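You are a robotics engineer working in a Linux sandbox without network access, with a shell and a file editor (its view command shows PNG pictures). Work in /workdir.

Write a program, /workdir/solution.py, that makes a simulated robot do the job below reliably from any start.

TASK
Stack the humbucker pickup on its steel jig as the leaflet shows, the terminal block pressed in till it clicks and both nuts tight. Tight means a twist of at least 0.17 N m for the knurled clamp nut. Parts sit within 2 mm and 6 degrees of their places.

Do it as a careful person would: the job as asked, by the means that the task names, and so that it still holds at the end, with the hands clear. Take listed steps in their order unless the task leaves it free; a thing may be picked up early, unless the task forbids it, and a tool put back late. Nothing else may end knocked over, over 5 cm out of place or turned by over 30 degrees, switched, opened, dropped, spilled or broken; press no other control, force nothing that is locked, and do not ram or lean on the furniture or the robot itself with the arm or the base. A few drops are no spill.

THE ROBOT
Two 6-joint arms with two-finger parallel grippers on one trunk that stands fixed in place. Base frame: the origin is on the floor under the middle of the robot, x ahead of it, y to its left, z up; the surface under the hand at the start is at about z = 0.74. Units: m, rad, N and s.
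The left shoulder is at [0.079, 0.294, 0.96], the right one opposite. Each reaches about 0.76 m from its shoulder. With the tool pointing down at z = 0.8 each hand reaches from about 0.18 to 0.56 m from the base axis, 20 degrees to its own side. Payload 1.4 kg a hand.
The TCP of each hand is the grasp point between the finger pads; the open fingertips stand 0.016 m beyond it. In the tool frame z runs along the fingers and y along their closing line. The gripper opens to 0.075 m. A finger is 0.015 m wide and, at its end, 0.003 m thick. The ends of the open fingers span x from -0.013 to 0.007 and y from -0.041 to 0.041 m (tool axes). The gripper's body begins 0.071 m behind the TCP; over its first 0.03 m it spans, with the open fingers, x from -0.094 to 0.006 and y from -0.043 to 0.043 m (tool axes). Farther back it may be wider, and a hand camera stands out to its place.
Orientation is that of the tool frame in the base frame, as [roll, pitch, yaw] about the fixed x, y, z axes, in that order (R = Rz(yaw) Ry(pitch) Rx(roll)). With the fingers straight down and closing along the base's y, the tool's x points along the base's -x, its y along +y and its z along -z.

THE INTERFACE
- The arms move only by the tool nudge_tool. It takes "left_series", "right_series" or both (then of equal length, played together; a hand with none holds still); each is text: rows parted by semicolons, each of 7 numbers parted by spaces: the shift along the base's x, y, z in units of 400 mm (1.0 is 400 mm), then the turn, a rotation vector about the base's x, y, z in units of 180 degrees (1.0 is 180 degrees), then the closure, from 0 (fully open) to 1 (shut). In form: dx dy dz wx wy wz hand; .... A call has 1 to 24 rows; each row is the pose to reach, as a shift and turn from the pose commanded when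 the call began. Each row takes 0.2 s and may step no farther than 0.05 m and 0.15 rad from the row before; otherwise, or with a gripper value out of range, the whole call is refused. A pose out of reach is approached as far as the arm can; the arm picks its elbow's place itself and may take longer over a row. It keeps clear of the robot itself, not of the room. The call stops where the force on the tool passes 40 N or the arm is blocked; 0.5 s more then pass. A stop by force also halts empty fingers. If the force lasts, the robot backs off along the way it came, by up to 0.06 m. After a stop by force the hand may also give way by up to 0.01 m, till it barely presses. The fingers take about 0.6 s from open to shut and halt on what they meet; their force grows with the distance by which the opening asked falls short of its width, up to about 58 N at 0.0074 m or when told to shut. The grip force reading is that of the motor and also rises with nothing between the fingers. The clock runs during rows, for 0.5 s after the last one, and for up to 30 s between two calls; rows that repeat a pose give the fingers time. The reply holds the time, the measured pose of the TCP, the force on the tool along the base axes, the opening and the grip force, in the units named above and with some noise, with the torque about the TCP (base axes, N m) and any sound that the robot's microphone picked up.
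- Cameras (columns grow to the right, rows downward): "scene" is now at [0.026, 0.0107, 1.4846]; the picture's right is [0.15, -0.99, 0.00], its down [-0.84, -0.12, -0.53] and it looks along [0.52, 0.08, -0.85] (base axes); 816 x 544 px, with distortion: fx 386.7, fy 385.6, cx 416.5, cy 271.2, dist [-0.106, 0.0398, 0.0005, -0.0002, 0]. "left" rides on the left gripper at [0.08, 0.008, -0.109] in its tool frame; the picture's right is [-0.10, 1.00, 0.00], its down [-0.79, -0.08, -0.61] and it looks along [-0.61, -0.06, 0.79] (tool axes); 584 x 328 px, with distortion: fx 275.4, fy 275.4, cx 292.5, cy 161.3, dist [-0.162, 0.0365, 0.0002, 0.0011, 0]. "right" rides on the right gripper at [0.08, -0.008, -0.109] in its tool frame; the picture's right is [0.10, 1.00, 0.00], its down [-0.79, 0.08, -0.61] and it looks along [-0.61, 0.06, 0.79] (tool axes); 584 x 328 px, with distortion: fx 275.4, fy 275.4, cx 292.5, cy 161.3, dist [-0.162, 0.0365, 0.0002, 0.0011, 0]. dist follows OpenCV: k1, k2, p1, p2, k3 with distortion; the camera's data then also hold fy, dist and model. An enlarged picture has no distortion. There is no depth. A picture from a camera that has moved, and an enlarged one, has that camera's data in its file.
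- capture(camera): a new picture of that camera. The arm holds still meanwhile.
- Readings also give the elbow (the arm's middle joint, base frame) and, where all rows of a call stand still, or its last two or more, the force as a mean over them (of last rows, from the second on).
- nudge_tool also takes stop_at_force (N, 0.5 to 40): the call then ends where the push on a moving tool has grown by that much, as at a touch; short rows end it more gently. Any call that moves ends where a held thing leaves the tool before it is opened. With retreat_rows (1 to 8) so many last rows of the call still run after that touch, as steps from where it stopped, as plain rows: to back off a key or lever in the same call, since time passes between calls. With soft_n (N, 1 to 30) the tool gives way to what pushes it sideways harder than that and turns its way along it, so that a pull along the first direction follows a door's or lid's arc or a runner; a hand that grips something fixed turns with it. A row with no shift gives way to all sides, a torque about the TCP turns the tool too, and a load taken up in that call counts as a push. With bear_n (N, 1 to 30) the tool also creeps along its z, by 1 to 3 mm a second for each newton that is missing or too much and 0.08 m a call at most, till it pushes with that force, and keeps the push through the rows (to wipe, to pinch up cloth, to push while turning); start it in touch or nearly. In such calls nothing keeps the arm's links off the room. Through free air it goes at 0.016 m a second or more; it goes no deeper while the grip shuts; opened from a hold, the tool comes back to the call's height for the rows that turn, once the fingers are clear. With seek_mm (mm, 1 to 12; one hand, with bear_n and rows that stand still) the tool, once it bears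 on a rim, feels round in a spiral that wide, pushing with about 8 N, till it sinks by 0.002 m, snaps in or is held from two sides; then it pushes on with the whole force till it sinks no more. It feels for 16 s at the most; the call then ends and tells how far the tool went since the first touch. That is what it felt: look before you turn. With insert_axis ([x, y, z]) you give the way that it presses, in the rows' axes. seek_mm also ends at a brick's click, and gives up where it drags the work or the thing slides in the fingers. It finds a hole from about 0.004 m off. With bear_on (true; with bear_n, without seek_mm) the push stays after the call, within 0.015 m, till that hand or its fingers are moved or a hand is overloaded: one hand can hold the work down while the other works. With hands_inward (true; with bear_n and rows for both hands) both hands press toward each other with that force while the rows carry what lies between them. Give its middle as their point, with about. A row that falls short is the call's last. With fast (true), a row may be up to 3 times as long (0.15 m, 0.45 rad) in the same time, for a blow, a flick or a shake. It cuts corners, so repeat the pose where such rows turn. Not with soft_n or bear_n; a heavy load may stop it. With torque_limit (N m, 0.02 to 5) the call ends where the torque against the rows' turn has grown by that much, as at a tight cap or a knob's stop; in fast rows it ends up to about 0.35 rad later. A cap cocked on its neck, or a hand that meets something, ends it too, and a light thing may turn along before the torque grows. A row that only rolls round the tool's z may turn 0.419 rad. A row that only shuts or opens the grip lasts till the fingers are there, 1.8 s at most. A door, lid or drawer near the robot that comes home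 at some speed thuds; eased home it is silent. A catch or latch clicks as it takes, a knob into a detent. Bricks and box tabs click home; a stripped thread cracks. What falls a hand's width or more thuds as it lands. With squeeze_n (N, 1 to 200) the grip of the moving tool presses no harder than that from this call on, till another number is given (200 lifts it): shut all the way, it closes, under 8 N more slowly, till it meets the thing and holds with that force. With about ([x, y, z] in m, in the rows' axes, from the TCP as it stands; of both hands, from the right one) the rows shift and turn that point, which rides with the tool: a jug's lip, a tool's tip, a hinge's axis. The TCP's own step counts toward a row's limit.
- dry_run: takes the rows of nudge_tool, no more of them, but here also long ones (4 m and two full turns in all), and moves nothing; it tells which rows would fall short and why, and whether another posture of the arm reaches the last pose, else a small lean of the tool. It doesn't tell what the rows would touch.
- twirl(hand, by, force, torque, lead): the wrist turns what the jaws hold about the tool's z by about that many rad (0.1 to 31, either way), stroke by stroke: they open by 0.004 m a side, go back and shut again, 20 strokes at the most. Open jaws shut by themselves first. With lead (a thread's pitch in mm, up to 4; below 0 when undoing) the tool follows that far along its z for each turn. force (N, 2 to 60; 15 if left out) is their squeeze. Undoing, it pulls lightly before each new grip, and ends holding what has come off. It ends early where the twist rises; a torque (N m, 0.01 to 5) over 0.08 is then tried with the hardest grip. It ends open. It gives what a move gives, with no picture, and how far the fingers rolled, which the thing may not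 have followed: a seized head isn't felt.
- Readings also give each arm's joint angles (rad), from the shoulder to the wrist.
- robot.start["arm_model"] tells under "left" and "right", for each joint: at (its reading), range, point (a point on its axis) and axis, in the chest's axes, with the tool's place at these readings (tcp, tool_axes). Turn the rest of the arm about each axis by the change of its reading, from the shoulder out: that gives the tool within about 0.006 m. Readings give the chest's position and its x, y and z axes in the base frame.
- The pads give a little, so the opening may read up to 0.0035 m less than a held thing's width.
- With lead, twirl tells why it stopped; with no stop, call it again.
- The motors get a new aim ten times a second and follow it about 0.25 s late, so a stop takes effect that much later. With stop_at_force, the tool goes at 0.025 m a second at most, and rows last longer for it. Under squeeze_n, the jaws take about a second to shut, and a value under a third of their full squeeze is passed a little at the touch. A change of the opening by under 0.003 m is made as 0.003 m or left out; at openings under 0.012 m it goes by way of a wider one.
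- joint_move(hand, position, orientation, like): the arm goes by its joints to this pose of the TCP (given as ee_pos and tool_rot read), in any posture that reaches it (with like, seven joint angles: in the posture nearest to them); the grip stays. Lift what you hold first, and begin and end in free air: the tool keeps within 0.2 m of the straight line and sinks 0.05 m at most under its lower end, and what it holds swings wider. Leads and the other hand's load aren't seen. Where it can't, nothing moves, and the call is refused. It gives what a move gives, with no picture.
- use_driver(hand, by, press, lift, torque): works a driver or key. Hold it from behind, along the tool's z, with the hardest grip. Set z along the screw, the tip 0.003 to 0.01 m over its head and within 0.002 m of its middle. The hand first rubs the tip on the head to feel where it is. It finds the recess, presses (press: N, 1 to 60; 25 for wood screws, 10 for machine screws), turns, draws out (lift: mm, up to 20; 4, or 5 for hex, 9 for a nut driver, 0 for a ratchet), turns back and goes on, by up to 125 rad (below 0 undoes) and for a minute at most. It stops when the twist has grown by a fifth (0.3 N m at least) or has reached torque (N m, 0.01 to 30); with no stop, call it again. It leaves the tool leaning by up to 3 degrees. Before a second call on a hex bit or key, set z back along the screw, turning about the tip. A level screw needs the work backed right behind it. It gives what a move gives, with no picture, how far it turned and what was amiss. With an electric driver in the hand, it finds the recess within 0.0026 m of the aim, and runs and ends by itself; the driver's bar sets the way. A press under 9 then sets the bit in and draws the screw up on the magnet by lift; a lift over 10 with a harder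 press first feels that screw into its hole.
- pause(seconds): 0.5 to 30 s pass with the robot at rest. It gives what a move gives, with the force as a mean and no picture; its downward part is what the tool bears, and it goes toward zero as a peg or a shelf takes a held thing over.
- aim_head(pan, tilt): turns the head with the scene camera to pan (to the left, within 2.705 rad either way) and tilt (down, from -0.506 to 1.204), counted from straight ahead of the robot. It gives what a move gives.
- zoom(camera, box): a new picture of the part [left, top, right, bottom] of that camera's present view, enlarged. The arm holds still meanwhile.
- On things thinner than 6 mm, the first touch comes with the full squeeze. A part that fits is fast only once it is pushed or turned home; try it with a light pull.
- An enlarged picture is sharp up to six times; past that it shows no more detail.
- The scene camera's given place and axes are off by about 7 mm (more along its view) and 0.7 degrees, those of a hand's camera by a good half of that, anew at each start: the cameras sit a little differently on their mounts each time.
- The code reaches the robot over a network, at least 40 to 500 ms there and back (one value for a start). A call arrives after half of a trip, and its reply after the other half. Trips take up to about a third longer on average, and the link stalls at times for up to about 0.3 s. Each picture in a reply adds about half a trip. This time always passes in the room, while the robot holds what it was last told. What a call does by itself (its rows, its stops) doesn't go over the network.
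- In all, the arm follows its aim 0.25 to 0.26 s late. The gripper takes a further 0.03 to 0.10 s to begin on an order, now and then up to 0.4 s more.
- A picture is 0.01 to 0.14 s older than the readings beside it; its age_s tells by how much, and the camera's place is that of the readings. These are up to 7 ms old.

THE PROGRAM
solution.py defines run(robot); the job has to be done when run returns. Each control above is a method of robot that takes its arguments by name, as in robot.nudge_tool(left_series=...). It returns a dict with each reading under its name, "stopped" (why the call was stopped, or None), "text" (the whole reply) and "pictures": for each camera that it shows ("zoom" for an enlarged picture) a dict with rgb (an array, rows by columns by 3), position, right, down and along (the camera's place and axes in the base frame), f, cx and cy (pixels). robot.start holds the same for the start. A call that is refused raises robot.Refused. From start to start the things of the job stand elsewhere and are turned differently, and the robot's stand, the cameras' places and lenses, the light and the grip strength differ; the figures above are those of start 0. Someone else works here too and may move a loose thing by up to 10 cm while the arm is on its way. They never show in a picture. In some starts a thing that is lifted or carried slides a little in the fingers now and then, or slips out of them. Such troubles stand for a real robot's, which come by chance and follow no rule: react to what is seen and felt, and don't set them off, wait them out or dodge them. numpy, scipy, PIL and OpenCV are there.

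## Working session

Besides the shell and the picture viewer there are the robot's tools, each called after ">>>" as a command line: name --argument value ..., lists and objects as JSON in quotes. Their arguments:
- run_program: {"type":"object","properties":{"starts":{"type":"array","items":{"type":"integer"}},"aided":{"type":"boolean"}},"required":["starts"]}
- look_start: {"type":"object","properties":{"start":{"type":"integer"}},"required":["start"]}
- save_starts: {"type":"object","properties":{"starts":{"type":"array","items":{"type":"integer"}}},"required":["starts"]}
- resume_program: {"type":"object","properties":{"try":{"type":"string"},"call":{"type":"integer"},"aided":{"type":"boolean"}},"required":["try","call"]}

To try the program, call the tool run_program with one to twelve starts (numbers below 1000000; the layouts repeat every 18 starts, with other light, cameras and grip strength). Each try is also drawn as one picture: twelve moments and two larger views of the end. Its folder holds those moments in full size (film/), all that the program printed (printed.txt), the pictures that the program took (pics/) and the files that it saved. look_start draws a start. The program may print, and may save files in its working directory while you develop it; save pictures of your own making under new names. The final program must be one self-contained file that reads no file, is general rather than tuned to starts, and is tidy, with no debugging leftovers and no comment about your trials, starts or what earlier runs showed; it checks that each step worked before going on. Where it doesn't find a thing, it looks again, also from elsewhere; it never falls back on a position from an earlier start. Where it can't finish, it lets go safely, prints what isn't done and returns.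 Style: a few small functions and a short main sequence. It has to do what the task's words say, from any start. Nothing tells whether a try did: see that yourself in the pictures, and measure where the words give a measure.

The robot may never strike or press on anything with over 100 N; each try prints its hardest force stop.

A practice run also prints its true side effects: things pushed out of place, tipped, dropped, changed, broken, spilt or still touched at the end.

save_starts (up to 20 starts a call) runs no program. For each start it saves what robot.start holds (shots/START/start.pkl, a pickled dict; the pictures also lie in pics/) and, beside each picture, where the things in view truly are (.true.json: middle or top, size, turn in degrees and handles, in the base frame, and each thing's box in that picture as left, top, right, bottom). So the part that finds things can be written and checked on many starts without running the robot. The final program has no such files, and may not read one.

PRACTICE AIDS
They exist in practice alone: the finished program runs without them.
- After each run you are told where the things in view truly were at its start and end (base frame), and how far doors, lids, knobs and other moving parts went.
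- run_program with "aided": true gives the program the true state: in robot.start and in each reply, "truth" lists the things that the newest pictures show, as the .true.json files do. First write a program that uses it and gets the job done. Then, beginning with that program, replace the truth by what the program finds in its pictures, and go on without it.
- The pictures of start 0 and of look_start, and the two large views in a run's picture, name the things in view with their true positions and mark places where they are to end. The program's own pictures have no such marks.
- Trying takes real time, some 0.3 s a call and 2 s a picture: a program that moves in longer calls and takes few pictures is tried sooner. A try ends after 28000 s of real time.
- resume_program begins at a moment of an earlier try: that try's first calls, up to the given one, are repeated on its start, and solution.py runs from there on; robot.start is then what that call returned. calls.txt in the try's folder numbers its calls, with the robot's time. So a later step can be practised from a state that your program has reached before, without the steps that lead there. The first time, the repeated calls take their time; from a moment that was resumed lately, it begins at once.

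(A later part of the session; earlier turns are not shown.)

>>> run_program --starts '[3,4,5,6,7,8,9,10,11,12,13,14]' --aided true

```text
start 3: the program ran to its end; ended at 10 s after 9 calls; force stops 0; side effects: none; picture: runs/005_start3/film.png
truly, at the start (base frame, m): potting jig middle [0.475, 0.05, 0.776], turned -90.0 degrees; pickup base plate middle [0.426, 0.27, 0.768], turned -90.0 degrees; pickup coil middle [0.622, 0.304, 0.759], turned -74.0 degrees; pole piece middle [0.381, -0.097, 0.745], turned 90.0 degrees; pole piece middle [0.382, -0.134, 0.745], turned 90.0 degrees; pole piece middle [0.382, -0.21, 0.745], turned -91.0 degrees; pole piece middle [0.502, -0.172, 0.762], turned -13.0 degrees; pickup coil middle [0.529, 0.271, 0.759], turned 91.0 degrees; pole piece middle [0.388, -0.034, 0.751], turned -46.0 degrees; pole piece middle [0.467, -0.145, 0.763], turned 39.0 degrees; pole piece middle [0.569, -0.263, 0.762], turned -109.0 degrees; pole piece middle [0.463, -0.077, 0.762], turned -72.0 degrees; pickup cover middle [0.555, -0.16, 0.761], turned -93.0 degrees; clamp sleeve middle [0.626, -0.01, 0.761], turned -32.0 degrees; clamp sleeve middle [0.635, 0.158, 0.761], turned -119.0 degrees; knurled clamp nut middle [0.555, 0.01, 0.757], turned 34.0 degrees
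truly, at the end (base frame, m): potting jig middle [0.475, 0.05, 0.776], turned -90.0 degrees; pickup base plate middle [0.426, 0.27, 0.768], turned -90.0 degrees; pickup coil middle [0.622, 0.304, 0.759], turned -74.0 degrees; pole piece middle [0.381, -0.097, 0.745], turned 90.0 degrees; pole piece middle [0.382, -0.134, 0.745], turned 90.0 degrees; pole piece middle [0.382, -0.21, 0.745], turned -91.0 degrees; pole piece middle [0.502, -0.172, 0.762], turned -13.0 degrees; pickup coil middle [0.529, 0.271, 0.759], turned 91.0 degrees; pole piece middle [0.388, -0.034, 0.751], turned -46.0 degrees; pole piece middle [0.467, -0.145, 0.763], turned 39.0 degrees; pole piece middle [0.569, -0.263, 0.762], turned -109.0 degrees; pole piece middle [0.463, -0.077, 0.762], turned -72.0 degrees; pickup cover middle [0.555, -0.16, 0.761], turned -93.0 degrees; clamp sleeve middle [0.626, -0.01, 0.761], turned -32.0 degrees; clamp sleeve middle [0.635, 0.158, 0.761], turned -119.0 degrees; knurled clamp nut middle [0.555, 0.01, 0.757], turned 34.0 degrees

start 4: the program ran to its end; ended at 5 s after 9 calls; force stops 0; side effects: none; picture: runs/005_start4/film.png
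truly, at the start (base frame, m): potting jig middle [0.515, 0.068, 0.776], turned 90.0 degrees; pickup base plate middle [0.476, 0.27, 0.768], turned -90.0 degrees; pickup coil middle [0.652, 0.339, 0.759], turned 171.0 degrees; pole piece middle [0.538, 0.178, 0.762], turned 90.0 degrees; pole piece middle [0.447, 0.059, 0.762], turned 12.0 degrees; pole piece middle [0.679, -0.207, 0.762], turned 35.0 degrees; pole piece middle [0.44, -0.237, 0.751], turned 86.0 degrees; pickup coil middle [0.575, 0.29, 0.759], turned -93.0 degrees; pole piece middle [0.436, -0.086, 0.751], turned 137.0 degrees; pole piece middle [0.433, -0.217, 0.745], turned -86.0 degrees; pole piece middle [0.54, -0.166, 0.762], turned 38.0 degrees; pole piece middle [0.519, -0.267, 0.762], turned 95.0 degrees; pickup cover middle [0.605, -0.16, 0.761], turned -93.0 degrees; clamp sleeve middle [0.68, 0.06, 0.761], turned -171.0 degrees; clamp sleeve middle [0.666, -0.028, 0.761], turned 9.0 degrees; knurled clamp nut middle [0.684, 0.014, 0.757], turned 176.0 degrees
truly, at the end (base frame, m): potting jig middle [0.515, 0.068, 0.776], turned 90.0 degrees; pickup base plate middle [0.476, 0.27, 0.768], turned -90.0 degrees; pickup coil middle [0.652, 0.339, 0.759], turned 171.0 degrees; pole piece middle [0.538, 0.178, 0.762], turned 90.0 degrees; pole piece middle [0.447, 0.059, 0.762], turned 12.0 degrees; pole piece middle [0.679, -0.207, 0.762], turned 35.0 degrees; pole piece middle [0.44, -0.237, 0.751], turned 86.0 degrees; pickup coil middle [0.575, 0.29, 0.759], turned -93.0 degrees; pole piece middle [0.436, -0.086, 0.751], turned 137.0 degrees; pole piece middle [0.433, -0.217, 0.745], turned -86.0 degrees; pole piece middle [0.54, -0.166, 0.762], turned 38.0 degrees; pole piece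 middle [0.519, -0.267, 0.762], turned 95.0 degrees; pickup cover middle [0.605, -0.16, 0.761], turned -93.0 degrees; clamp sleeve middle [0.68, 0.06, 0.761], turned -171.0 degrees; clamp sleeve middle [0.666, -0.028, 0.761], turned 9.0 degrees; knurled clamp nut middle [0.684, 0.014, 0.757], turned 176.0 degrees

start 5: the program ran to its end; ended at 8 s after 9 calls; force stops 0; side effects: none; picture: runs/005_start5/film.png
truly, at the start (base frame, m): potting jig middle [0.475, 0.15, 0.776], turned -90.0 degrees; pickup base plate middle [0.426, 0.37, 0.768], turned -90.0 degrees; pickup coil middle [0.657, 0.418, 0.757], turned -166.0 degrees; pole piece middle [0.492, -0.148, 0.762], turned 107.0 degrees; pole piece middle [0.45, 0.032, 0.762], turned -93.0 degrees; pole piece middle [0.558, -0.182, 0.745], turned 180.0 degrees; pole piece middle [0.39, 0.078, 0.751], turned -126.0 degrees; pickup coil middle [0.525, 0.39, 0.759], turned -93.0 degrees; pole piece middle [0.632, -0.113, 0.762], turned 43.0 degrees; pole piece middle [0.39, -0.051, 0.751], turned -18.0 degrees; pole piece middle [0.557, -0.143, 0.762], turned 110.0 degrees; pole piece middle [0.533, -0.14, 0.762], turned -175.0 degrees; pickup cover middle [0.569, -0.049, 0.761], turned -172.0 degrees; clamp sleeve middle [0.63, 0.06, 0.761], turned -21.0 degrees; clamp sleeve middle [0.574, 0.292, 0.761], turned -63.0 degrees; knurled clamp nut middle [0.535, 0.28, 0.757], turned -21.0 degrees
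truly, at the end (base frame, m): potting jig middle [0.475, 0.15, 0.776], turned -90.0 degrees; pickup base plate middle [0.426, 0.37, 0.768], turned -90.0 degrees; pickup coil middle [0.657, 0.418, 0.757], turned -166.0 degrees; pole piece middle [0.492, -0.148, 0.762], turned 107.0 degrees; pole piece middle [0.45, 0.032, 0.762], turned -93.0 degrees; pole piece middle [0.558, -0.182, 0.745], turned 180.0 degrees; pole piece middle [0.39, 0.078, 0.751], turned -126.0 degrees; pickup coil middle [0.525, 0.39, 0.759], turned -93.0 degrees; pole piece middle [0.632, -0.113, 0.762], turned 43.0 degrees; pole piece middle [0.39, -0.051, 0.751], turned -18.0 degrees; pole piece middle [0.557, -0.143, 0.762], turned 110.0 degrees; pole piece middle [0.533, -0.14, 0.762], turned -175.0 degrees; pickup cover middle [0.569, -0.049, 0.761], turned -172.0 degrees; clamp sleeve middle [0.63, 0.06, 0.761], turned -21.0 degrees; clamp sleeve middle [0.574, 0.292, 0.761], turned -63.0 degrees; knurled clamp nut middle [0.535, 0.28, 0.757], turned -21.0 degrees

start 6: the program ran to its end; ended at 6 s after 9 calls; force stops 0; side effects: none; picture: runs/005_start6/film.png
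truly, at the start (base frame, m): potting jig middle [0.475, 0.05, 0.776], turned -90.0 degrees; pickup base plate middle [0.426, 0.27, 0.768], turned -90.0 degrees; pickup coil middle [0.617, 0.306, 0.759], turned 23.0 degrees; pole piece middle [0.371, -0.155, 0.745], turned -88.0 degrees; pole piece middle [0.4, 0.062, 0.762], turned 94.0 degrees; pole piece middle [0.408, -0.031, 0.762], turned -174.0 degrees; pole piece middle [0.613, -0.227, 0.762], turned -118.0 degrees; pickup coil middle [0.527, 0.303, 0.759], turned -90.0 degrees; pole piece middle [0.513, 0.159, 0.762], turned 175.0 degrees; pole piece middle [0.387, -0.129, 0.751], turned -170.0 degrees; pole piece middle [0.609, -0.194, 0.762], turned -90.0 degrees; pole piece middle [0.381, 0.1, 0.745], turned -91.0 degrees; pickup cover middle [0.555, -0.16, 0.761], turned -93.0 degrees; clamp sleeve middle [0.529, 0.204, 0.761], turned 124.0 degrees; clamp sleeve middle [0.634, 0.003, 0.761], turned 27.0 degrees; knurled clamp nut middle [0.578, -0.05, 0.757], turned 56.0 degrees
truly, at the end (base frame, m): potting jig middle [0.475, 0.05, 0.776], turned -90.0 degrees; pickup base plate middle [0.426, 0.27, 0.768], turned -90.0 degrees; pickup coil middle [0.617, 0.306, 0.759], turned 23.0 degrees; pole piece middle [0.371, -0.155, 0.745], turned -88.0 degrees; pole piece middle [0.4, 0.062, 0.762], turned 94.0 degrees; pole piece middle [0.408, -0.031, 0.762], turned -174.0 degrees; pole piece middle [0.613, -0.227, 0.762], turned -118.0 degrees; pickup coil middle [0.527, 0.303, 0.759], turned -90.0 degrees; pole piece middle [0.513, 0.159, 0.762], turned 175.0 degrees; pole piece middle [0.387, -0.129, 0.751], turned -170.0 degrees; pole piece middle [0.609, -0.194, 0.762], turned -90.0 degrees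; pole piece middle [0.381, 0.1, 0.745], turned -91.0 degrees; pickup cover middle [0.555, -0.16, 0.761], turned -93.0 degrees; clamp sleeve middle [0.529, 0.204, 0.761], turned 124.0 degrees; clamp sleeve middle [0.634, 0.003, 0.761], turned 27.0 degrees; knurled clamp nut middle [0.578, -0.05, 0.757], turned 56.0 degrees

start 7: the program ran to its end; ended at 9 s after 9 calls; force stops 0; side effects: none; picture: runs/005_start7/film.png
truly, at the start (base frame, m): potting jig middle [0.475, 0.05, 0.776], turned -90.0 degrees; pickup base plate middle [0.426, 0.27, 0.768], turned -90.0 degrees; pickup coil middle [0.668, 0.358, 0.752], turned -90.0 degrees; pole piece middle [0.383, -0.149, 0.745], turned 93.0 degrees; pole piece middle [0.503, 0.166, 0.762], turned 86.0 degrees; pole piece middle [0.372, 0.025, 0.745], turned 90.0 degrees; pole piece middle [0.492, -0.137, 0.762], turned 134.0 degrees; pickup coil middle [0.491, 0.384, 0.754], turned 174.0 degrees; pole piece middle [0.381, 0.154, 0.745], turned 90.0 degrees; pole piece middle [0.62, -0.214, 0.762], turned -136.0 degrees; pole piece middle [0.493, -0.278, 0.751], turned 165.0 degrees; pole piece middle [0.404, 0.051, 0.762], turned -106.0 degrees; pickup cover middle [0.585, -0.113, 0.761], turned -77.0 degrees; clamp sleeve middle [0.624, 0.082, 0.761], turned -138.0 degrees; clamp sleeve middle [0.589, 0.089, 0.761], turned 148.0 degrees; knurled clamp nut middle [0.59, 0.01, 0.757], turned -90.0 degrees
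truly, at the end (base frame, m): potting jig middle [0.475, 0.05, 0.776], turned -90.0 degrees; pickup base plate middle [0.426, 0.27, 0.768], turned -90.0 degrees; pickup coil middle [0.668, 0.358, 0.752], turned -90.0 degrees; pole piece middle [0.383, -0.149, 0.745], turned 93.0 degrees; pole piece middle [0.503, 0.166, 0.762], turned 86.0 degrees; pole piece middle [0.372, 0.025, 0.745], turned 90.0 degrees; pole piece middle [0.492, -0.137, 0.762], turned 134.0 degrees; pickup coil middle [0.491, 0.384, 0.754], turned 174.0 degrees; pole piece middle [0.381, 0.154, 0.745], turned 90.0 degrees; pole piece middle [0.62, -0.214, 0.762], turned -136.0 degrees; pole piece middle [0.493, -0.278, 0.751], turned 165.0 degrees; pole piece middle [0.404, 0.051, 0.762], turned -106.0 degrees; pickup cover middle [0.585, -0.113, 0.761], turned -77.0 degrees; clamp sleeve middle [0.624, 0.082, 0.761], turned -138.0 degrees; clamp sleeve middle [0.589, 0.089, 0.761], turned 148.0 degrees; knurled clamp nut middle [0.59, 0.01, 0.757], turned -90.0 degrees

start 8: the program ran to its end; ended at 10 s after 9 calls; force stops 0; side effects: none; picture: runs/005_start8/film.png
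truly, at the start (base frame, m): potting jig middle [0.412, 0.072, 0.774], turned 167.0 degrees; pickup base plate middle [0.426, 0.27, 0.768], turned -90.0 degrees; pickup coil middle [0.608, 0.3, 0.759], turned -165.0 degrees; pole piece middle [0.487, 0.162, 0.762], turned 165.0 degrees; pole piece middle [0.381, -0.199, 0.745], turned -91.0 degrees; pole piece middle [0.42, -0.1, 0.762], turned 49.0 degrees; pole piece middle [0.502, -0.113, 0.762], turned 92.0 degrees; pickup coil middle [0.596, 0.38, 0.756], turned 165.0 degrees; pole piece middle [0.497, -0.018, 0.762], turned 32.0 degrees; pole piece middle [0.411, -0.073, 0.762], turned -94.0 degrees; pole piece middle [0.568, -0.269, 0.762], turned 179.0 degrees; pole piece middle [0.631, -0.178, 0.762], turned 69.0 degrees; pickup cover middle [0.555, -0.16, 0.761], turned -93.0 degrees; clamp sleeve middle [0.585, -0.036, 0.761], turned -136.0 degrees; clamp sleeve middle [0.55, 0.18, 0.761], turned -22.0 degrees; knurled clamp nut middle [0.569, 0.051, 0.757], turned 31.0 degrees
truly, at the end (base frame, m): potting jig middle [0.412, 0.072, 0.774], turned 167.0 degrees; pickup base plate middle [0.426, 0.27, 0.768], turned -90.0 degrees; pickup coil middle [0.608, 0.3, 0.759], turned -165.0 degrees; pole piece middle [0.487, 0.162, 0.762], turned 165.0 degrees; pole piece middle [0.381, -0.199, 0.745], turned -91.0 degrees; pole piece middle [0.42, -0.1, 0.762], turned 49.0 degrees; pole piece middle [0.502, -0.113, 0.762], turned 92.0 degrees; pickup coil middle [0.596, 0.38, 0.756], turned 165.0 degrees; pole piece middle [0.497, -0.018, 0.762], turned 32.0 degrees; pole piece middle [0.411, -0.073, 0.762], turned -94.0 degrees; pole piece middle [0.568, -0.269, 0.762], turned 179.0 degrees; pole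 piece middle [0.631, -0.178, 0.762], turned 69.0 degrees; pickup cover middle [0.555, -0.16, 0.761], turned -93.0 degrees; clamp sleeve middle [0.585, -0.036, 0.761], turned -136.0 degrees; clamp sleeve middle [0.55, 0.18, 0.761], turned -22.0 degrees; knurled clamp nut middle [0.569, 0.051, 0.757], turned 31.0 degrees

start 9: the program ran to its end; ended at 6 s after 9 calls; force stops 0; side effects: none; picture: runs/005_start9/film.png
truly, at the start (base frame, m): potting jig middle [0.475, 0.05, 0.776], turned -90.0 degrees; pickup base plate middle [0.426, 0.27, 0.768], turned -90.0 degrees; pickup coil middle [0.633, 0.349, 0.759], turned -10.0 degrees; pole piece middle [0.625, -0.188, 0.762], turned -143.0 degrees; pole piece middle [0.401, 0.028, 0.762], turned 12.0 degrees; pole piece middle [0.435, -0.282, 0.745], turned -178.0 degrees; pole piece middle [0.383, -0.136, 0.745], turned 89.0 degrees; pickup coil middle [0.513, 0.3, 0.759], turned -95.0 degrees; pole piece middle [0.491, 0.164, 0.762], turned -73.0 degrees; pole piece middle [0.498, -0.201, 0.762], turned 97.0 degrees; pole piece middle [0.533, -0.257, 0.762], turned 103.0 degrees; pole piece middle [0.409, -0.061, 0.762], turned -120.0 degrees; pickup cover middle [0.555, -0.16, 0.761], turned -93.0 degrees; clamp sleeve middle [0.593, 0.263, 0.761], turned -9.0 degrees; clamp sleeve middle [0.616, 0.211, 0.761], turned 122.0 degrees; knurled clamp nut middle [0.533, 0.189, 0.757], turned 29.0 degrees
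truly, at the end (base frame, m): potting jig middle [0.475, 0.05, 0.776], turned -90.0 degrees; pickup base plate middle [0.426, 0.27, 0.768], turned -90.0 degrees; pickup coil middle [0.633, 0.349, 0.759], turned -10.0 degrees; pole piece middle [0.625, -0.188, 0.762], turned -143.0 degrees; pole piece middle [0.401, 0.028, 0.762], turned 12.0 degrees; pole piece middle [0.435, -0.282, 0.745], turned -178.0 degrees; pole piece middle [0.383, -0.136, 0.745], turned 89.0 degrees; pickup coil middle [0.513, 0.3, 0.759], turned -95.0 degrees; pole piece middle [0.491, 0.164, 0.762], turned -73.0 degrees; pole piece middle [0.498, -0.201, 0.762], turned 97.0 degrees; pole piece middle [0.533, -0.257, 0.762], turned 103.0 degrees; pole piece middle [0.409, -0.061, 0.762], turned -120.0 degrees; pickup cover middle [0.555, -0.16, 0.761], turned -93.0 degrees; clamp sleeve middle [0.593, 0.263, 0.761], turned -9.0 degrees; clamp sleeve middle [0.616, 0.211, 0.761], turned 122.0 degrees; knurled clamp nut middle [0.533, 0.189, 0.757], turned 29.0 degrees

start 10: the program ran to its end; ended at 5 s after 9 calls; force stops 0; side effects: none; picture: runs/005_start10/film.png
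truly, at the start (base frame, m): potting jig middle [0.417, 0.048, 0.776], turned 116.0 degrees; pickup base plate middle [0.426, 0.27, 0.768], turned -90.0 degrees; pickup coil middle [0.611, 0.335, 0.759], turned 41.0 degrees; pole piece middle [0.462, -0.257, 0.762], turned 38.0 degrees; pole piece middle [0.387, -0.12, 0.751], turned -126.0 degrees; pole piece middle [0.63, -0.188, 0.762], turned -9.0 degrees; pole piece middle [0.488, -0.125, 0.762], turned -178.0 degrees; pickup coil middle [0.511, 0.34, 0.759], turned -70.0 degrees; pole piece middle [0.396, -0.153, 0.762], turned 42.0 degrees; pole piece middle [0.61, -0.242, 0.762], turned -175.0 degrees; pole piece middle [0.489, -0.295, 0.745], turned -2.0 degrees; pole piece middle [0.491, -0.081, 0.762], turned -166.0 degrees; pickup cover middle [0.555, -0.16, 0.761], turned -93.0 degrees; clamp sleeve middle [0.547, 0.116, 0.761], turned 119.0 degrees; clamp sleeve middle [0.616, 0.139, 0.761], turned 8.0 degrees; knurled clamp nut middle [0.613, 0.094, 0.757], turned -99.0 degrees
truly, at the end (base frame, m): potting jig middle [0.417, 0.048, 0.776], turned 116.0 degrees; pickup base plate middle [0.426, 0.27, 0.768], turned -90.0 degrees; pickup coil middle [0.611, 0.335, 0.759], turned 41.0 degrees; pole piece middle [0.462, -0.257, 0.762], turned 38.0 degrees; pole piece middle [0.387, -0.12, 0.751], turned -126.0 degrees; pole piece middle [0.63, -0.188, 0.762], turned -9.0 degrees; pole piece middle [0.488, -0.125, 0.762], turned -178.0 degrees; pickup coil middle [0.511, 0.34, 0.759], turned -70.0 degrees; pole piece middle [0.396, -0.153, 0.762], turned 42.0 degrees; pole piece middle [0.61, -0.242, 0.762], turned -175.0 degrees; pole piece middle [0.489, -0.295, 0.745], turned -2.0 degrees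; pole piece middle [0.491, -0.081, 0.762], turned -166.0 degrees; pickup cover middle [0.555, -0.16, 0.761], turned -93.0 degrees; clamp sleeve middle [0.547, 0.116, 0.761], turned 119.0 degrees; clamp sleeve middle [0.616, 0.139, 0.761], turned 8.0 degrees; knurled clamp nut middle [0.613, 0.094, 0.757], turned -99.0 degrees

start 11: the program ran to its end; ended at 7 s after 9 calls; force stops 0; side effects: none; picture: runs/005_start11/film.png
truly, at the start (base frame, m): potting jig middle [0.475, 0.15, 0.776], turned -90.0 degrees; pickup base plate middle [0.426, 0.37, 0.768], turned -90.0 degrees; pickup coil middle [0.575, 0.424, 0.759], turned -96.0 degrees; pole piece middle [0.498, -0.117, 0.762], turned 86.0 degrees; pole piece middle [0.502, 0.29, 0.762], turned -37.0 degrees; pole piece middle [0.41, -0.175, 0.751], turned 80.0 degrees; pole piece middle [0.543, -0.157, 0.762], turned 27.0 degrees; pole piece middle [0.4, 0.119, 0.762], turned -41.0 degrees; pole piece middle [0.383, 0.087, 0.745], turned -93.0 degrees; pole piece middle [0.403, 0.051, 0.762], turned 63.0 degrees; pole piece middle [0.449, -0.157, 0.762], turned -71.0 degrees; pickup cover middle [0.555, -0.06, 0.761], turned -93.0 degrees; clamp sleeve middle [0.617, 0.16, 0.761], turned -135.0 degrees; clamp sleeve middle [0.64, 0.052, 0.761], turned -76.0 degrees; knurled clamp nut middle [0.557, 0.108, 0.757], turned 139.0 degrees; knurled clamp nut middle [0.617, -0.003, 0.757], turned 2.0 degrees
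truly, at the end (base frame, m): potting jig middle [0.475, 0.15, 0.776], turned -90.0 degrees; pickup base plate middle [0.426, 0.37, 0.768], turned -90.0 degrees; pickup coil middle [0.575, 0.424, 0.759], turned -96.0 degrees; pole piece middle [0.498, -0.117, 0.762], turned 86.0 degrees; pole piece middle [0.502, 0.29, 0.762], turned -37.0 degrees; pole piece middle [0.41, -0.175, 0.751], turned 80.0 degrees; pole piece middle [0.543, -0.157, 0.762], turned 27.0 degrees; pickup coil middle [0.648, 0.455, 0.759], turned 56.0 degrees; pole piece middle [0.4, 0.119, 0.762], turned -41.0 degrees; pole piece middle [0.383, 0.087, 0.745], turned -93.0 degrees; pole piece middle [0.403, 0.051, 0.762], turned 63.0 degrees; pole piece middle [0.449, -0.157, 0.762], turned -71.0 degrees; pickup cover middle [0.555, -0.06, 0.761], turned -93.0 degrees; clamp sleeve middle [0.617, 0.16, 0.761], turned -135.0 degrees; clamp sleeve middle [0.64, 0.052, 0.761], turned -76.0 degrees; knurled clamp nut middle [0.557, 0.108, 0.757], turned 139.0 degrees

start 12: the program ran to its end; ended at 7 s after 9 calls; force stops 0; side effects: none; picture: runs/005_start12/film.png
truly, at the start (base frame, m): potting jig middle [0.402, 0.234, 0.774], turned -45.0 degrees; pickup base plate middle [0.426, 0.47, 0.768], turned -90.0 degrees; pickup coil middle [0.607, 0.597, 0.752], turned 173.0 degrees; pole piece middle [0.615, 0.016, 0.762], turned -128.0 degrees; pole piece middle [0.388, -0.029, 0.751], turned 24.0 degrees; pole piece middle [0.502, 0.074, 0.762], turned 57.0 degrees; pole piece middle [0.49, 0.008, 0.762], turned 40.0 degrees; pickup coil middle [0.546, 0.483, 0.759], turned -130.0 degrees; pole piece middle [0.409, -0.076, 0.751], turned -122.0 degrees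; pole piece middle [0.483, -0.069, 0.762], turned -71.0 degrees; pole piece middle [0.508, -0.079, 0.751], turned 165.0 degrees; pole piece middle [0.388, 0.009, 0.751], turned 92.0 degrees; pickup cover middle [0.555, 0.04, 0.761], turned -93.0 degrees; clamp sleeve middle [0.612, 0.056, 0.761], turned -158.0 degrees; knurled clamp nut middle [0.63, 0.253, 0.757], turned 146.0 degrees; knurled clamp nut middle [0.556, 0.266, 0.757], turned 175.0 degrees
truly, at the end (base frame, m): potting jig middle [0.402, 0.234, 0.774], turned -45.0 degrees; pickup base plate middle [0.426, 0.47, 0.768], turned -90.0 degrees; pickup coil middle [0.607, 0.597, 0.752], turned 173.0 degrees; pole piece middle [0.615, 0.016, 0.762], turned -128.0 degrees; pole piece middle [0.388, -0.029, 0.751], turned 24.0 degrees; pole piece middle [0.502, 0.074, 0.762], turned 57.0 degrees; pole piece middle [0.49, 0.008, 0.762], turned 40.0 degrees; pickup coil middle [0.546, 0.483, 0.759], turned -130.0 degrees; pole piece middle [0.409, -0.076, 0.751], turned -122.0 degrees; pole piece middle [0.483, -0.069, 0.762], turned -71.0 degrees; pole piece middle [0.508, -0.079, 0.751], turned 165.0 degrees; pole piece middle [0.388, 0.009, 0.751], turned 92.0 degrees; pickup cover middle [0.555, 0.04, 0.761], turned -93.0 degrees; clamp sleeve middle [0.548, 0.343, 0.761], turned 124.0 degrees; clamp sleeve middle [0.612, 0.056, 0.761], turned -158.0 degrees; knurled clamp nut middle [0.63, 0.253, 0.757], turned 146.0 degrees

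start 13: the program ran to its end; ended at 6 s after 9 calls; force stops 0; side effects: none; picture: runs/005_start13/film.png
truly, at the start (base frame, m): potting jig middle [0.498, 0.168, 0.776], turned 80.0 degrees; pickup base plate middle [0.425, 0.37, 0.768], turned -90.0 degrees; pickup coil middle [0.614, 0.441, 0.759], turned -66.0 degrees; pole piece middle [0.41, 0.061, 0.762], turned 163.0 degrees; pole piece middle [0.389, 0.086, 0.751], turned -42.0 degrees; pole piece middle [0.482, 0.035, 0.762], turned 96.0 degrees; pole piece middle [0.409, 0.16, 0.762], turned 84.0 degrees; pickup coil middle [0.495, 0.424, 0.759], turned -96.0 degrees; pole piece middle [0.389, 0.115, 0.751], turned 177.0 degrees; pole piece middle [0.407, 0.199, 0.762], turned -30.0 degrees; pole piece middle [0.381, 0.004, 0.745], turned 90.0 degrees; pole piece middle [0.471, -0.184, 0.745], turned -180.0 degrees; pickup cover middle [0.555, -0.06, 0.761], turned -93.0 degrees; clamp sleeve middle [0.622, 0.147, 0.761], turned 47.0 degrees; clamp sleeve middle [0.53, 0.044, 0.761], turned 102.0 degrees; knurled clamp nut middle [0.637, 0.367, 0.757], turned -86.0 degrees
truly, at the end (base frame, m): potting jig middle [0.498, 0.168, 0.776], turned 80.0 degrees; pickup base plate middle [0.425, 0.37, 0.768], turned -90.0 degrees; pickup coil middle [0.614, 0.441, 0.759], turned -66.0 degrees; pole piece middle [0.41, 0.061, 0.762], turned 163.0 degrees; pole piece middle [0.389, 0.086, 0.751], turned -42.0 degrees; pole piece middle [0.482, 0.035, 0.762], turned 96.0 degrees; pole piece middle [0.409, 0.16, 0.762], turned 84.0 degrees; pickup coil middle [0.495, 0.424, 0.759], turned -96.0 degrees; pole piece middle [0.389, 0.115, 0.751], turned 177.0 degrees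; pole piece middle [0.407, 0.199, 0.762], turned -30.0 degrees; pole piece middle [0.381, 0.004, 0.745], turned 90.0 degrees; pole piece middle [0.471, -0.184, 0.745], turned -180.0 degrees; pickup cover middle [0.555, -0.06, 0.761], turned -93.0 degrees; clamp sleeve middle [0.622, 0.147, 0.761], turned 47.0 degrees; clamp sleeve middle [0.53, 0.044, 0.761], turned 102.0 degrees; knurled clamp nut middle [0.637, 0.367, 0.757], turned -86.0 degrees

start 14: the program ran to its end; ended at 6 s after 9 calls; force stops 0; side effects: none; picture: runs/005_start14/film.png
truly, at the start (base frame, m): potting jig middle [0.475, 0.15, 0.776], turned -90.0 degrees; pickup base plate middle [0.426, 0.37, 0.768], turned -90.0 degrees; pickup coil middle [0.642, 0.397, 0.759], turned 12.0 degrees; pole piece middle [0.388, 0.01, 0.751], turned 117.0 degrees; pole piece middle [0.517, -0.185, 0.745], turned -1.0 degrees; pole piece middle [0.383, -0.079, 0.745], turned 76.0 degrees; pole piece middle [0.421, -0.157, 0.762], turned -79.0 degrees; pickup coil middle [0.57, 0.46, 0.759], turned 178.0 degrees; pole piece middle [0.387, 0.18, 0.751], turned -14.0 degrees; pole piece middle [0.397, 0.109, 0.762], turned 172.0 degrees; pole piece middle [0.487, -0.169, 0.762], turned -129.0 degrees; pole piece middle [0.51, 0.04, 0.762], turned -151.0 degrees; pickup cover middle [0.599, -0.056, 0.761], turned 93.0 degrees; clamp sleeve middle [0.624, 0.182, 0.761], turned -144.0 degrees; clamp sleeve middle [0.629, 0.093, 0.761], turned -98.0 degrees; knurled clamp nut middle [0.631, 0.278, 0.757], turned -126.0 degrees
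truly, at the end (base frame, m): potting jig middle [0.475, 0.15, 0.776], turned -90.0 degrees; pickup base plate middle [0.426, 0.37, 0.768], turned -90.0 degrees; pickup coil middle [0.642, 0.397, 0.759], turned 12.0 degrees; pole piece middle [0.388, 0.01, 0.751], turned 117.0 degrees; pole piece middle [0.517, -0.185, 0.745], turned -1.0 degrees; pole piece middle [0.383, -0.079, 0.745], turned 76.0 degrees; pole piece middle [0.421, -0.157, 0.762], turned -79.0 degrees; pickup coil middle [0.57, 0.46, 0.759], turned 178.0 degrees; pole piece middle [0.387, 0.18, 0.751], turned -14.0 degrees; pole piece middle [0.397, 0.109, 0.762], turned 172.0 degrees; pole piece middle [0.487, -0.169, 0.762], turned -129.0 degrees; pole piece middle [0.51, 0.04, 0.762], turned -151.0 degrees; pickup cover middle [0.599, -0.056, 0.761], turned 93.0 degrees; clamp sleeve middle [0.624, 0.182, 0.761], turned -144.0 degrees; clamp sleeve middle [0.629, 0.093, 0.761], turned -98.0 degrees; knurled clamp nut middle [0.631, 0.278, 0.757], turned -126.0 degrees
```

>>> run_program --starts '[15,16,17]' --aided true

```text
start 15: the program ran to its end; ended at 7 s after 9 calls; force stops 0; side effects: none; picture: runs/006_start15/film.png
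truly, at the start (base frame, m): potting jig middle [0.475, 0.1, 0.776], turned -90.0 degrees; pickup base plate middle [0.426, 0.32, 0.768], turned -90.0 degrees; pickup coil middle [0.668, 0.382, 0.752], turned 92.0 degrees; pole piece middle [0.401, 0.045, 0.762], turned 41.0 degrees; pole piece middle [0.621, -0.127, 0.762], turned -92.0 degrees; pole piece middle [0.382, -0.104, 0.745], turned 91.0 degrees; pole piece middle [0.504, -0.155, 0.762], turned 17.0 degrees; pickup coil middle [0.504, 0.278, 0.759], turned -85.0 degrees; pole piece middle [0.371, -0.129, 0.745], turned 91.0 degrees; pole piece middle [0.501, -0.063, 0.762], turned -112.0 degrees; pole piece middle [0.489, -0.183, 0.762], turned 9.0 degrees; pole piece middle [0.498, -0.227, 0.751], turned 142.0 degrees; pickup cover middle [0.555, -0.11, 0.761], turned -93.0 degrees; clamp sleeve middle [0.592, 0.077, 0.761], turned 1.0 degrees; clamp sleeve middle [0.558, 0.1, 0.761], turned 155.0 degrees; knurled clamp nut middle [0.634, 0.112, 0.757], turned 10.0 degrees
truly, at the end (base frame, m): potting jig middle [0.475, 0.1, 0.776], turned -90.0 degrees; pickup base plate middle [0.426, 0.32, 0.768], turned -90.0 degrees; pickup coil middle [0.668, 0.382, 0.752], turned 92.0 degrees; pole piece middle [0.401, 0.045, 0.762], turned 41.0 degrees; pole piece middle [0.621, -0.127, 0.762], turned -92.0 degrees; pole piece middle [0.382, -0.104, 0.745], turned 91.0 degrees; pole piece middle [0.504, -0.155, 0.762], turned 17.0 degrees; pickup coil middle [0.504, 0.278, 0.759], turned -85.0 degrees; pole piece middle [0.371, -0.129, 0.745], turned 91.0 degrees; pole piece middle [0.501, -0.063, 0.762], turned -112.0 degrees; pole piece middle [0.489, -0.183, 0.762], turned 9.0 degrees; pole piece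 middle [0.498, -0.227, 0.751], turned 142.0 degrees; pickup cover middle [0.555, -0.11, 0.761], turned -93.0 degrees; clamp sleeve middle [0.592, 0.077, 0.761], turned 1.0 degrees; clamp sleeve middle [0.558, 0.1, 0.761], turned 155.0 degrees; knurled clamp nut middle [0.634, 0.112, 0.757], turned 10.0 degrees

start 16: the program ran to its end; ended at 7 s after 9 calls; force stops 0; side effects: none; picture: runs/006_start16/film.png
truly, at the start (base frame, m): potting jig middle [0.475, 0.25, 0.776], turned -90.0 degrees; pickup base plate middle [0.426, 0.47, 0.768], turned -90.0 degrees; pickup coil middle [0.65, 0.522, 0.758], turned 32.0 degrees; pole piece middle [0.402, 0.28, 0.762], turned 103.0 degrees; pole piece middle [0.39, 0.331, 0.751], turned 56.0 degrees; pole piece middle [0.425, 0.141, 0.762], turned 20.0 degrees; pole piece middle [0.388, 0.103, 0.751], turned 158.0 degrees; pickup coil middle [0.525, 0.49, 0.759], turned -93.0 degrees; pole piece middle [0.491, 0.103, 0.762], turned -17.0 degrees; pole piece middle [0.388, -0.028, 0.751], turned -148.0 degrees; pole piece middle [0.499, 0.002, 0.762], turned -14.0 degrees; pole piece middle [0.504, 0.046, 0.762], turned -173.0 degrees; pickup cover middle [0.555, 0.04, 0.761], turned -93.0 degrees; clamp sleeve middle [0.634, 0.228, 0.761], turned 82.0 degrees; clamp sleeve middle [0.628, 0.082, 0.761], turned 63.0 degrees; knurled clamp nut middle [0.625, 0.281, 0.757], turned 74.0 degrees
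truly, at the end (base frame, m): potting jig middle [0.475, 0.25, 0.776], turned -90.0 degrees; pickup base plate middle [0.426, 0.47, 0.768], turned -90.0 degrees; pickup coil middle [0.65, 0.522, 0.758], turned 32.0 degrees; pole piece middle [0.402, 0.28, 0.762], turned 103.0 degrees; pole piece middle [0.39, 0.331, 0.751], turned 56.0 degrees; pole piece middle [0.425, 0.141, 0.762], turned 20.0 degrees; pole piece middle [0.388, 0.103, 0.751], turned 158.0 degrees; pickup coil middle [0.525, 0.49, 0.759], turned -93.0 degrees; pole piece middle [0.491, 0.103, 0.762], turned -17.0 degrees; pole piece middle [0.388, -0.028, 0.751], turned -148.0 degrees; pole piece middle [0.499, 0.002, 0.762], turned -14.0 degrees; pole piece middle [0.504, 0.046, 0.762], turned -173.0 degrees; pickup cover middle [0.555, 0.04, 0.761], turned -93.0 degrees; clamp sleeve middle [0.634, 0.228, 0.761], turned 82.0 degrees; clamp sleeve middle [0.628, 0.082, 0.761], turned 63.0 degrees; knurled clamp nut middle [0.625, 0.281, 0.757], turned 74.0 degrees

start 17: the program ran to its end; ended at 6 s after 9 calls; force stops 0; side effects: none; picture: runs/006_start17/film.png
truly, at the start (base frame, m): potting jig middle [0.436, 0.063, 0.776], turned -34.0 degrees; pickup base plate middle [0.426, 0.27, 0.768], turned -90.0 degrees; pickup coil middle [0.572, 0.311, 0.759], turned 85.0 degrees; pole piece middle [0.495, -0.208, 0.762], turned -170.0 degrees; pole piece middle [0.386, -0.08, 0.751], turned 39.0 degrees; pole piece middle [0.631, -0.202, 0.762], turned -128.0 degrees; pole piece middle [0.453, -0.053, 0.762], turned -140.0 degrees; pickup coil middle [0.525, 0.29, 0.759], turned -93.0 degrees; pole piece middle [0.48, -0.054, 0.762], turned 47.0 degrees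; pole piece middle [0.488, -0.141, 0.762], turned -172.0 degrees; pole piece middle [0.562, -0.268, 0.762], turned -113.0 degrees; pole piece middle [0.413, -0.068, 0.762], turned 97.0 degrees; pickup cover middle [0.555, -0.16, 0.761], turned -93.0 degrees; clamp sleeve middle [0.632, 0.138, 0.761], turned -31.0 degrees; clamp sleeve middle [0.602, -0.038, 0.761], turned -43.0 degrees; knurled clamp nut middle [0.575, 0.116, 0.757], turned -56.0 degrees
truly, at the end (base frame, m): potting jig middle [0.436, 0.063, 0.776], turned -34.0 degrees; pickup base plate middle [0.426, 0.27, 0.768], turned -90.0 degrees; pickup coil middle [0.572, 0.311, 0.759], turned 85.0 degrees; pole piece middle [0.495, -0.208, 0.762], turned -170.0 degrees; pole piece middle [0.386, -0.08, 0.751], turned 39.0 degrees; pole piece middle [0.631, -0.202, 0.762], turned -128.0 degrees; pole piece middle [0.453, -0.053, 0.762], turned -140.0 degrees; pickup coil middle [0.525, 0.29, 0.759], turned -93.0 degrees; pole piece middle [0.48, -0.054, 0.762], turned 47.0 degrees; pole piece middle [0.488, -0.141, 0.762], turned -172.0 degrees; pole piece middle [0.562, -0.268, 0.762], turned -113.0 degrees; pole piece middle [0.413, -0.068, 0.762], turned 97.0 degrees; pickup cover middle [0.555, -0.16, 0.761], turned -93.0 degrees; clamp sleeve middle [0.632, 0.138, 0.761], turned -31.0 degrees; clamp sleeve middle [0.602, -0.038, 0.761], turned -43.0 degrees; knurled clamp nut middle [0.575, 0.116, 0.757], turned -56.0 degrees
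```

```bash
cd /workdir; mkdir -p dev; cat > dev/util.py <<'EOF'
import json,glob,pickle,numpy as np,cv2
from PIL import Image
def load(path):
    p=json.load(open(path[:-4]+'.json')); p={k:(np.array(v) if isinstance(v,list) else v) for k,v in p.items()}
    p['rgb']=np.array(Image.open(path).convert('RGB')); return p
def survey(s):
    d=[g for g in glob.glob(f'/workdir/runs/00[4-6]_start{s}')][0]
    return d,[load(f) for f in sorted(glob.glob(d+'/pics/*zoom.png'))]
def truth(s):
    d,_=survey(s); T={}
    for l in pickle.load(open(d+'/truth.pkl','rb')):
        for t in l or []: T[(t['name'],tuple(t['centre']))]=t
    return list(T.values())
def proj(p,X):
    c=(np.asarray(X,float)-p['position'])@np.array([p['right'],p['down'],p['along']]).T
    return c[...,:2]/c[...,2:]*p['f']+[p['cx'],p['cy']]
def ortho(ps,x0,x1,y0,y1,z,res):
    xs=np.arange(x1,x0,-res); ys=np.arange(y1,y0,-res)
    X=np.stack([*np.meshgrid(xs,ys,indexing='ij'),np.full((len(xs),len(ys)),z)],-1)
    out=np.zeros(X.shape,np.uint8); best=np.zeros(X.shape[:2])
    for p in ps:
        uv=proj(p,X).astype(np.float32); h,w=p['rgb'].shape[:2]
        m=np.minimum(np.minimum(uv[...,0],w-1-uv[...,0]),np.minimum(uv[...,1],h-1-uv[...,1]))
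        im=cv2.remap(p['rgb'],uv[...,0],uv[...,1],cv2.INTER_LINEAR); k=m>best; out[k]=im[k]; best[k]=m[k]
    return out
def sheet(ims,cols,path):
    h=max(i.shape[0] for i in ims); w=max(i.shape[1] for i in ims); rows=-(-len(ims)//cols)
    W=np.zeros((h*rows,w*cols,3),np.uint8)
    for n,i in enumerate(ims): W[n//cols*h:n//cols*h+i.shape[0],n%cols*w:n%cols*w+i.shape[1]]=i
    Image.fromarray(W).save(path)
EOF
cd dev; python3 - <<'EOF'
from util import *
ims=[]
for s in range(18):
    d,ps=survey(s); y0=[t for t in truth(s) if 'plate' in t['name']][0]['centre'][1]-.22
    im=ortho(ps,.33,.73,y0-.39,y0+.39,.755,.001); cv2.putText(im,f'{s} y0={y0:.2f}',(5,390),0,.7,(255,255,255),2); ims.append(im)
for k in range(3): sheet(ims[k*6:k*6+6],2,f'/tmp/o{k}.png')
EOF
```

```text
(no output)
```

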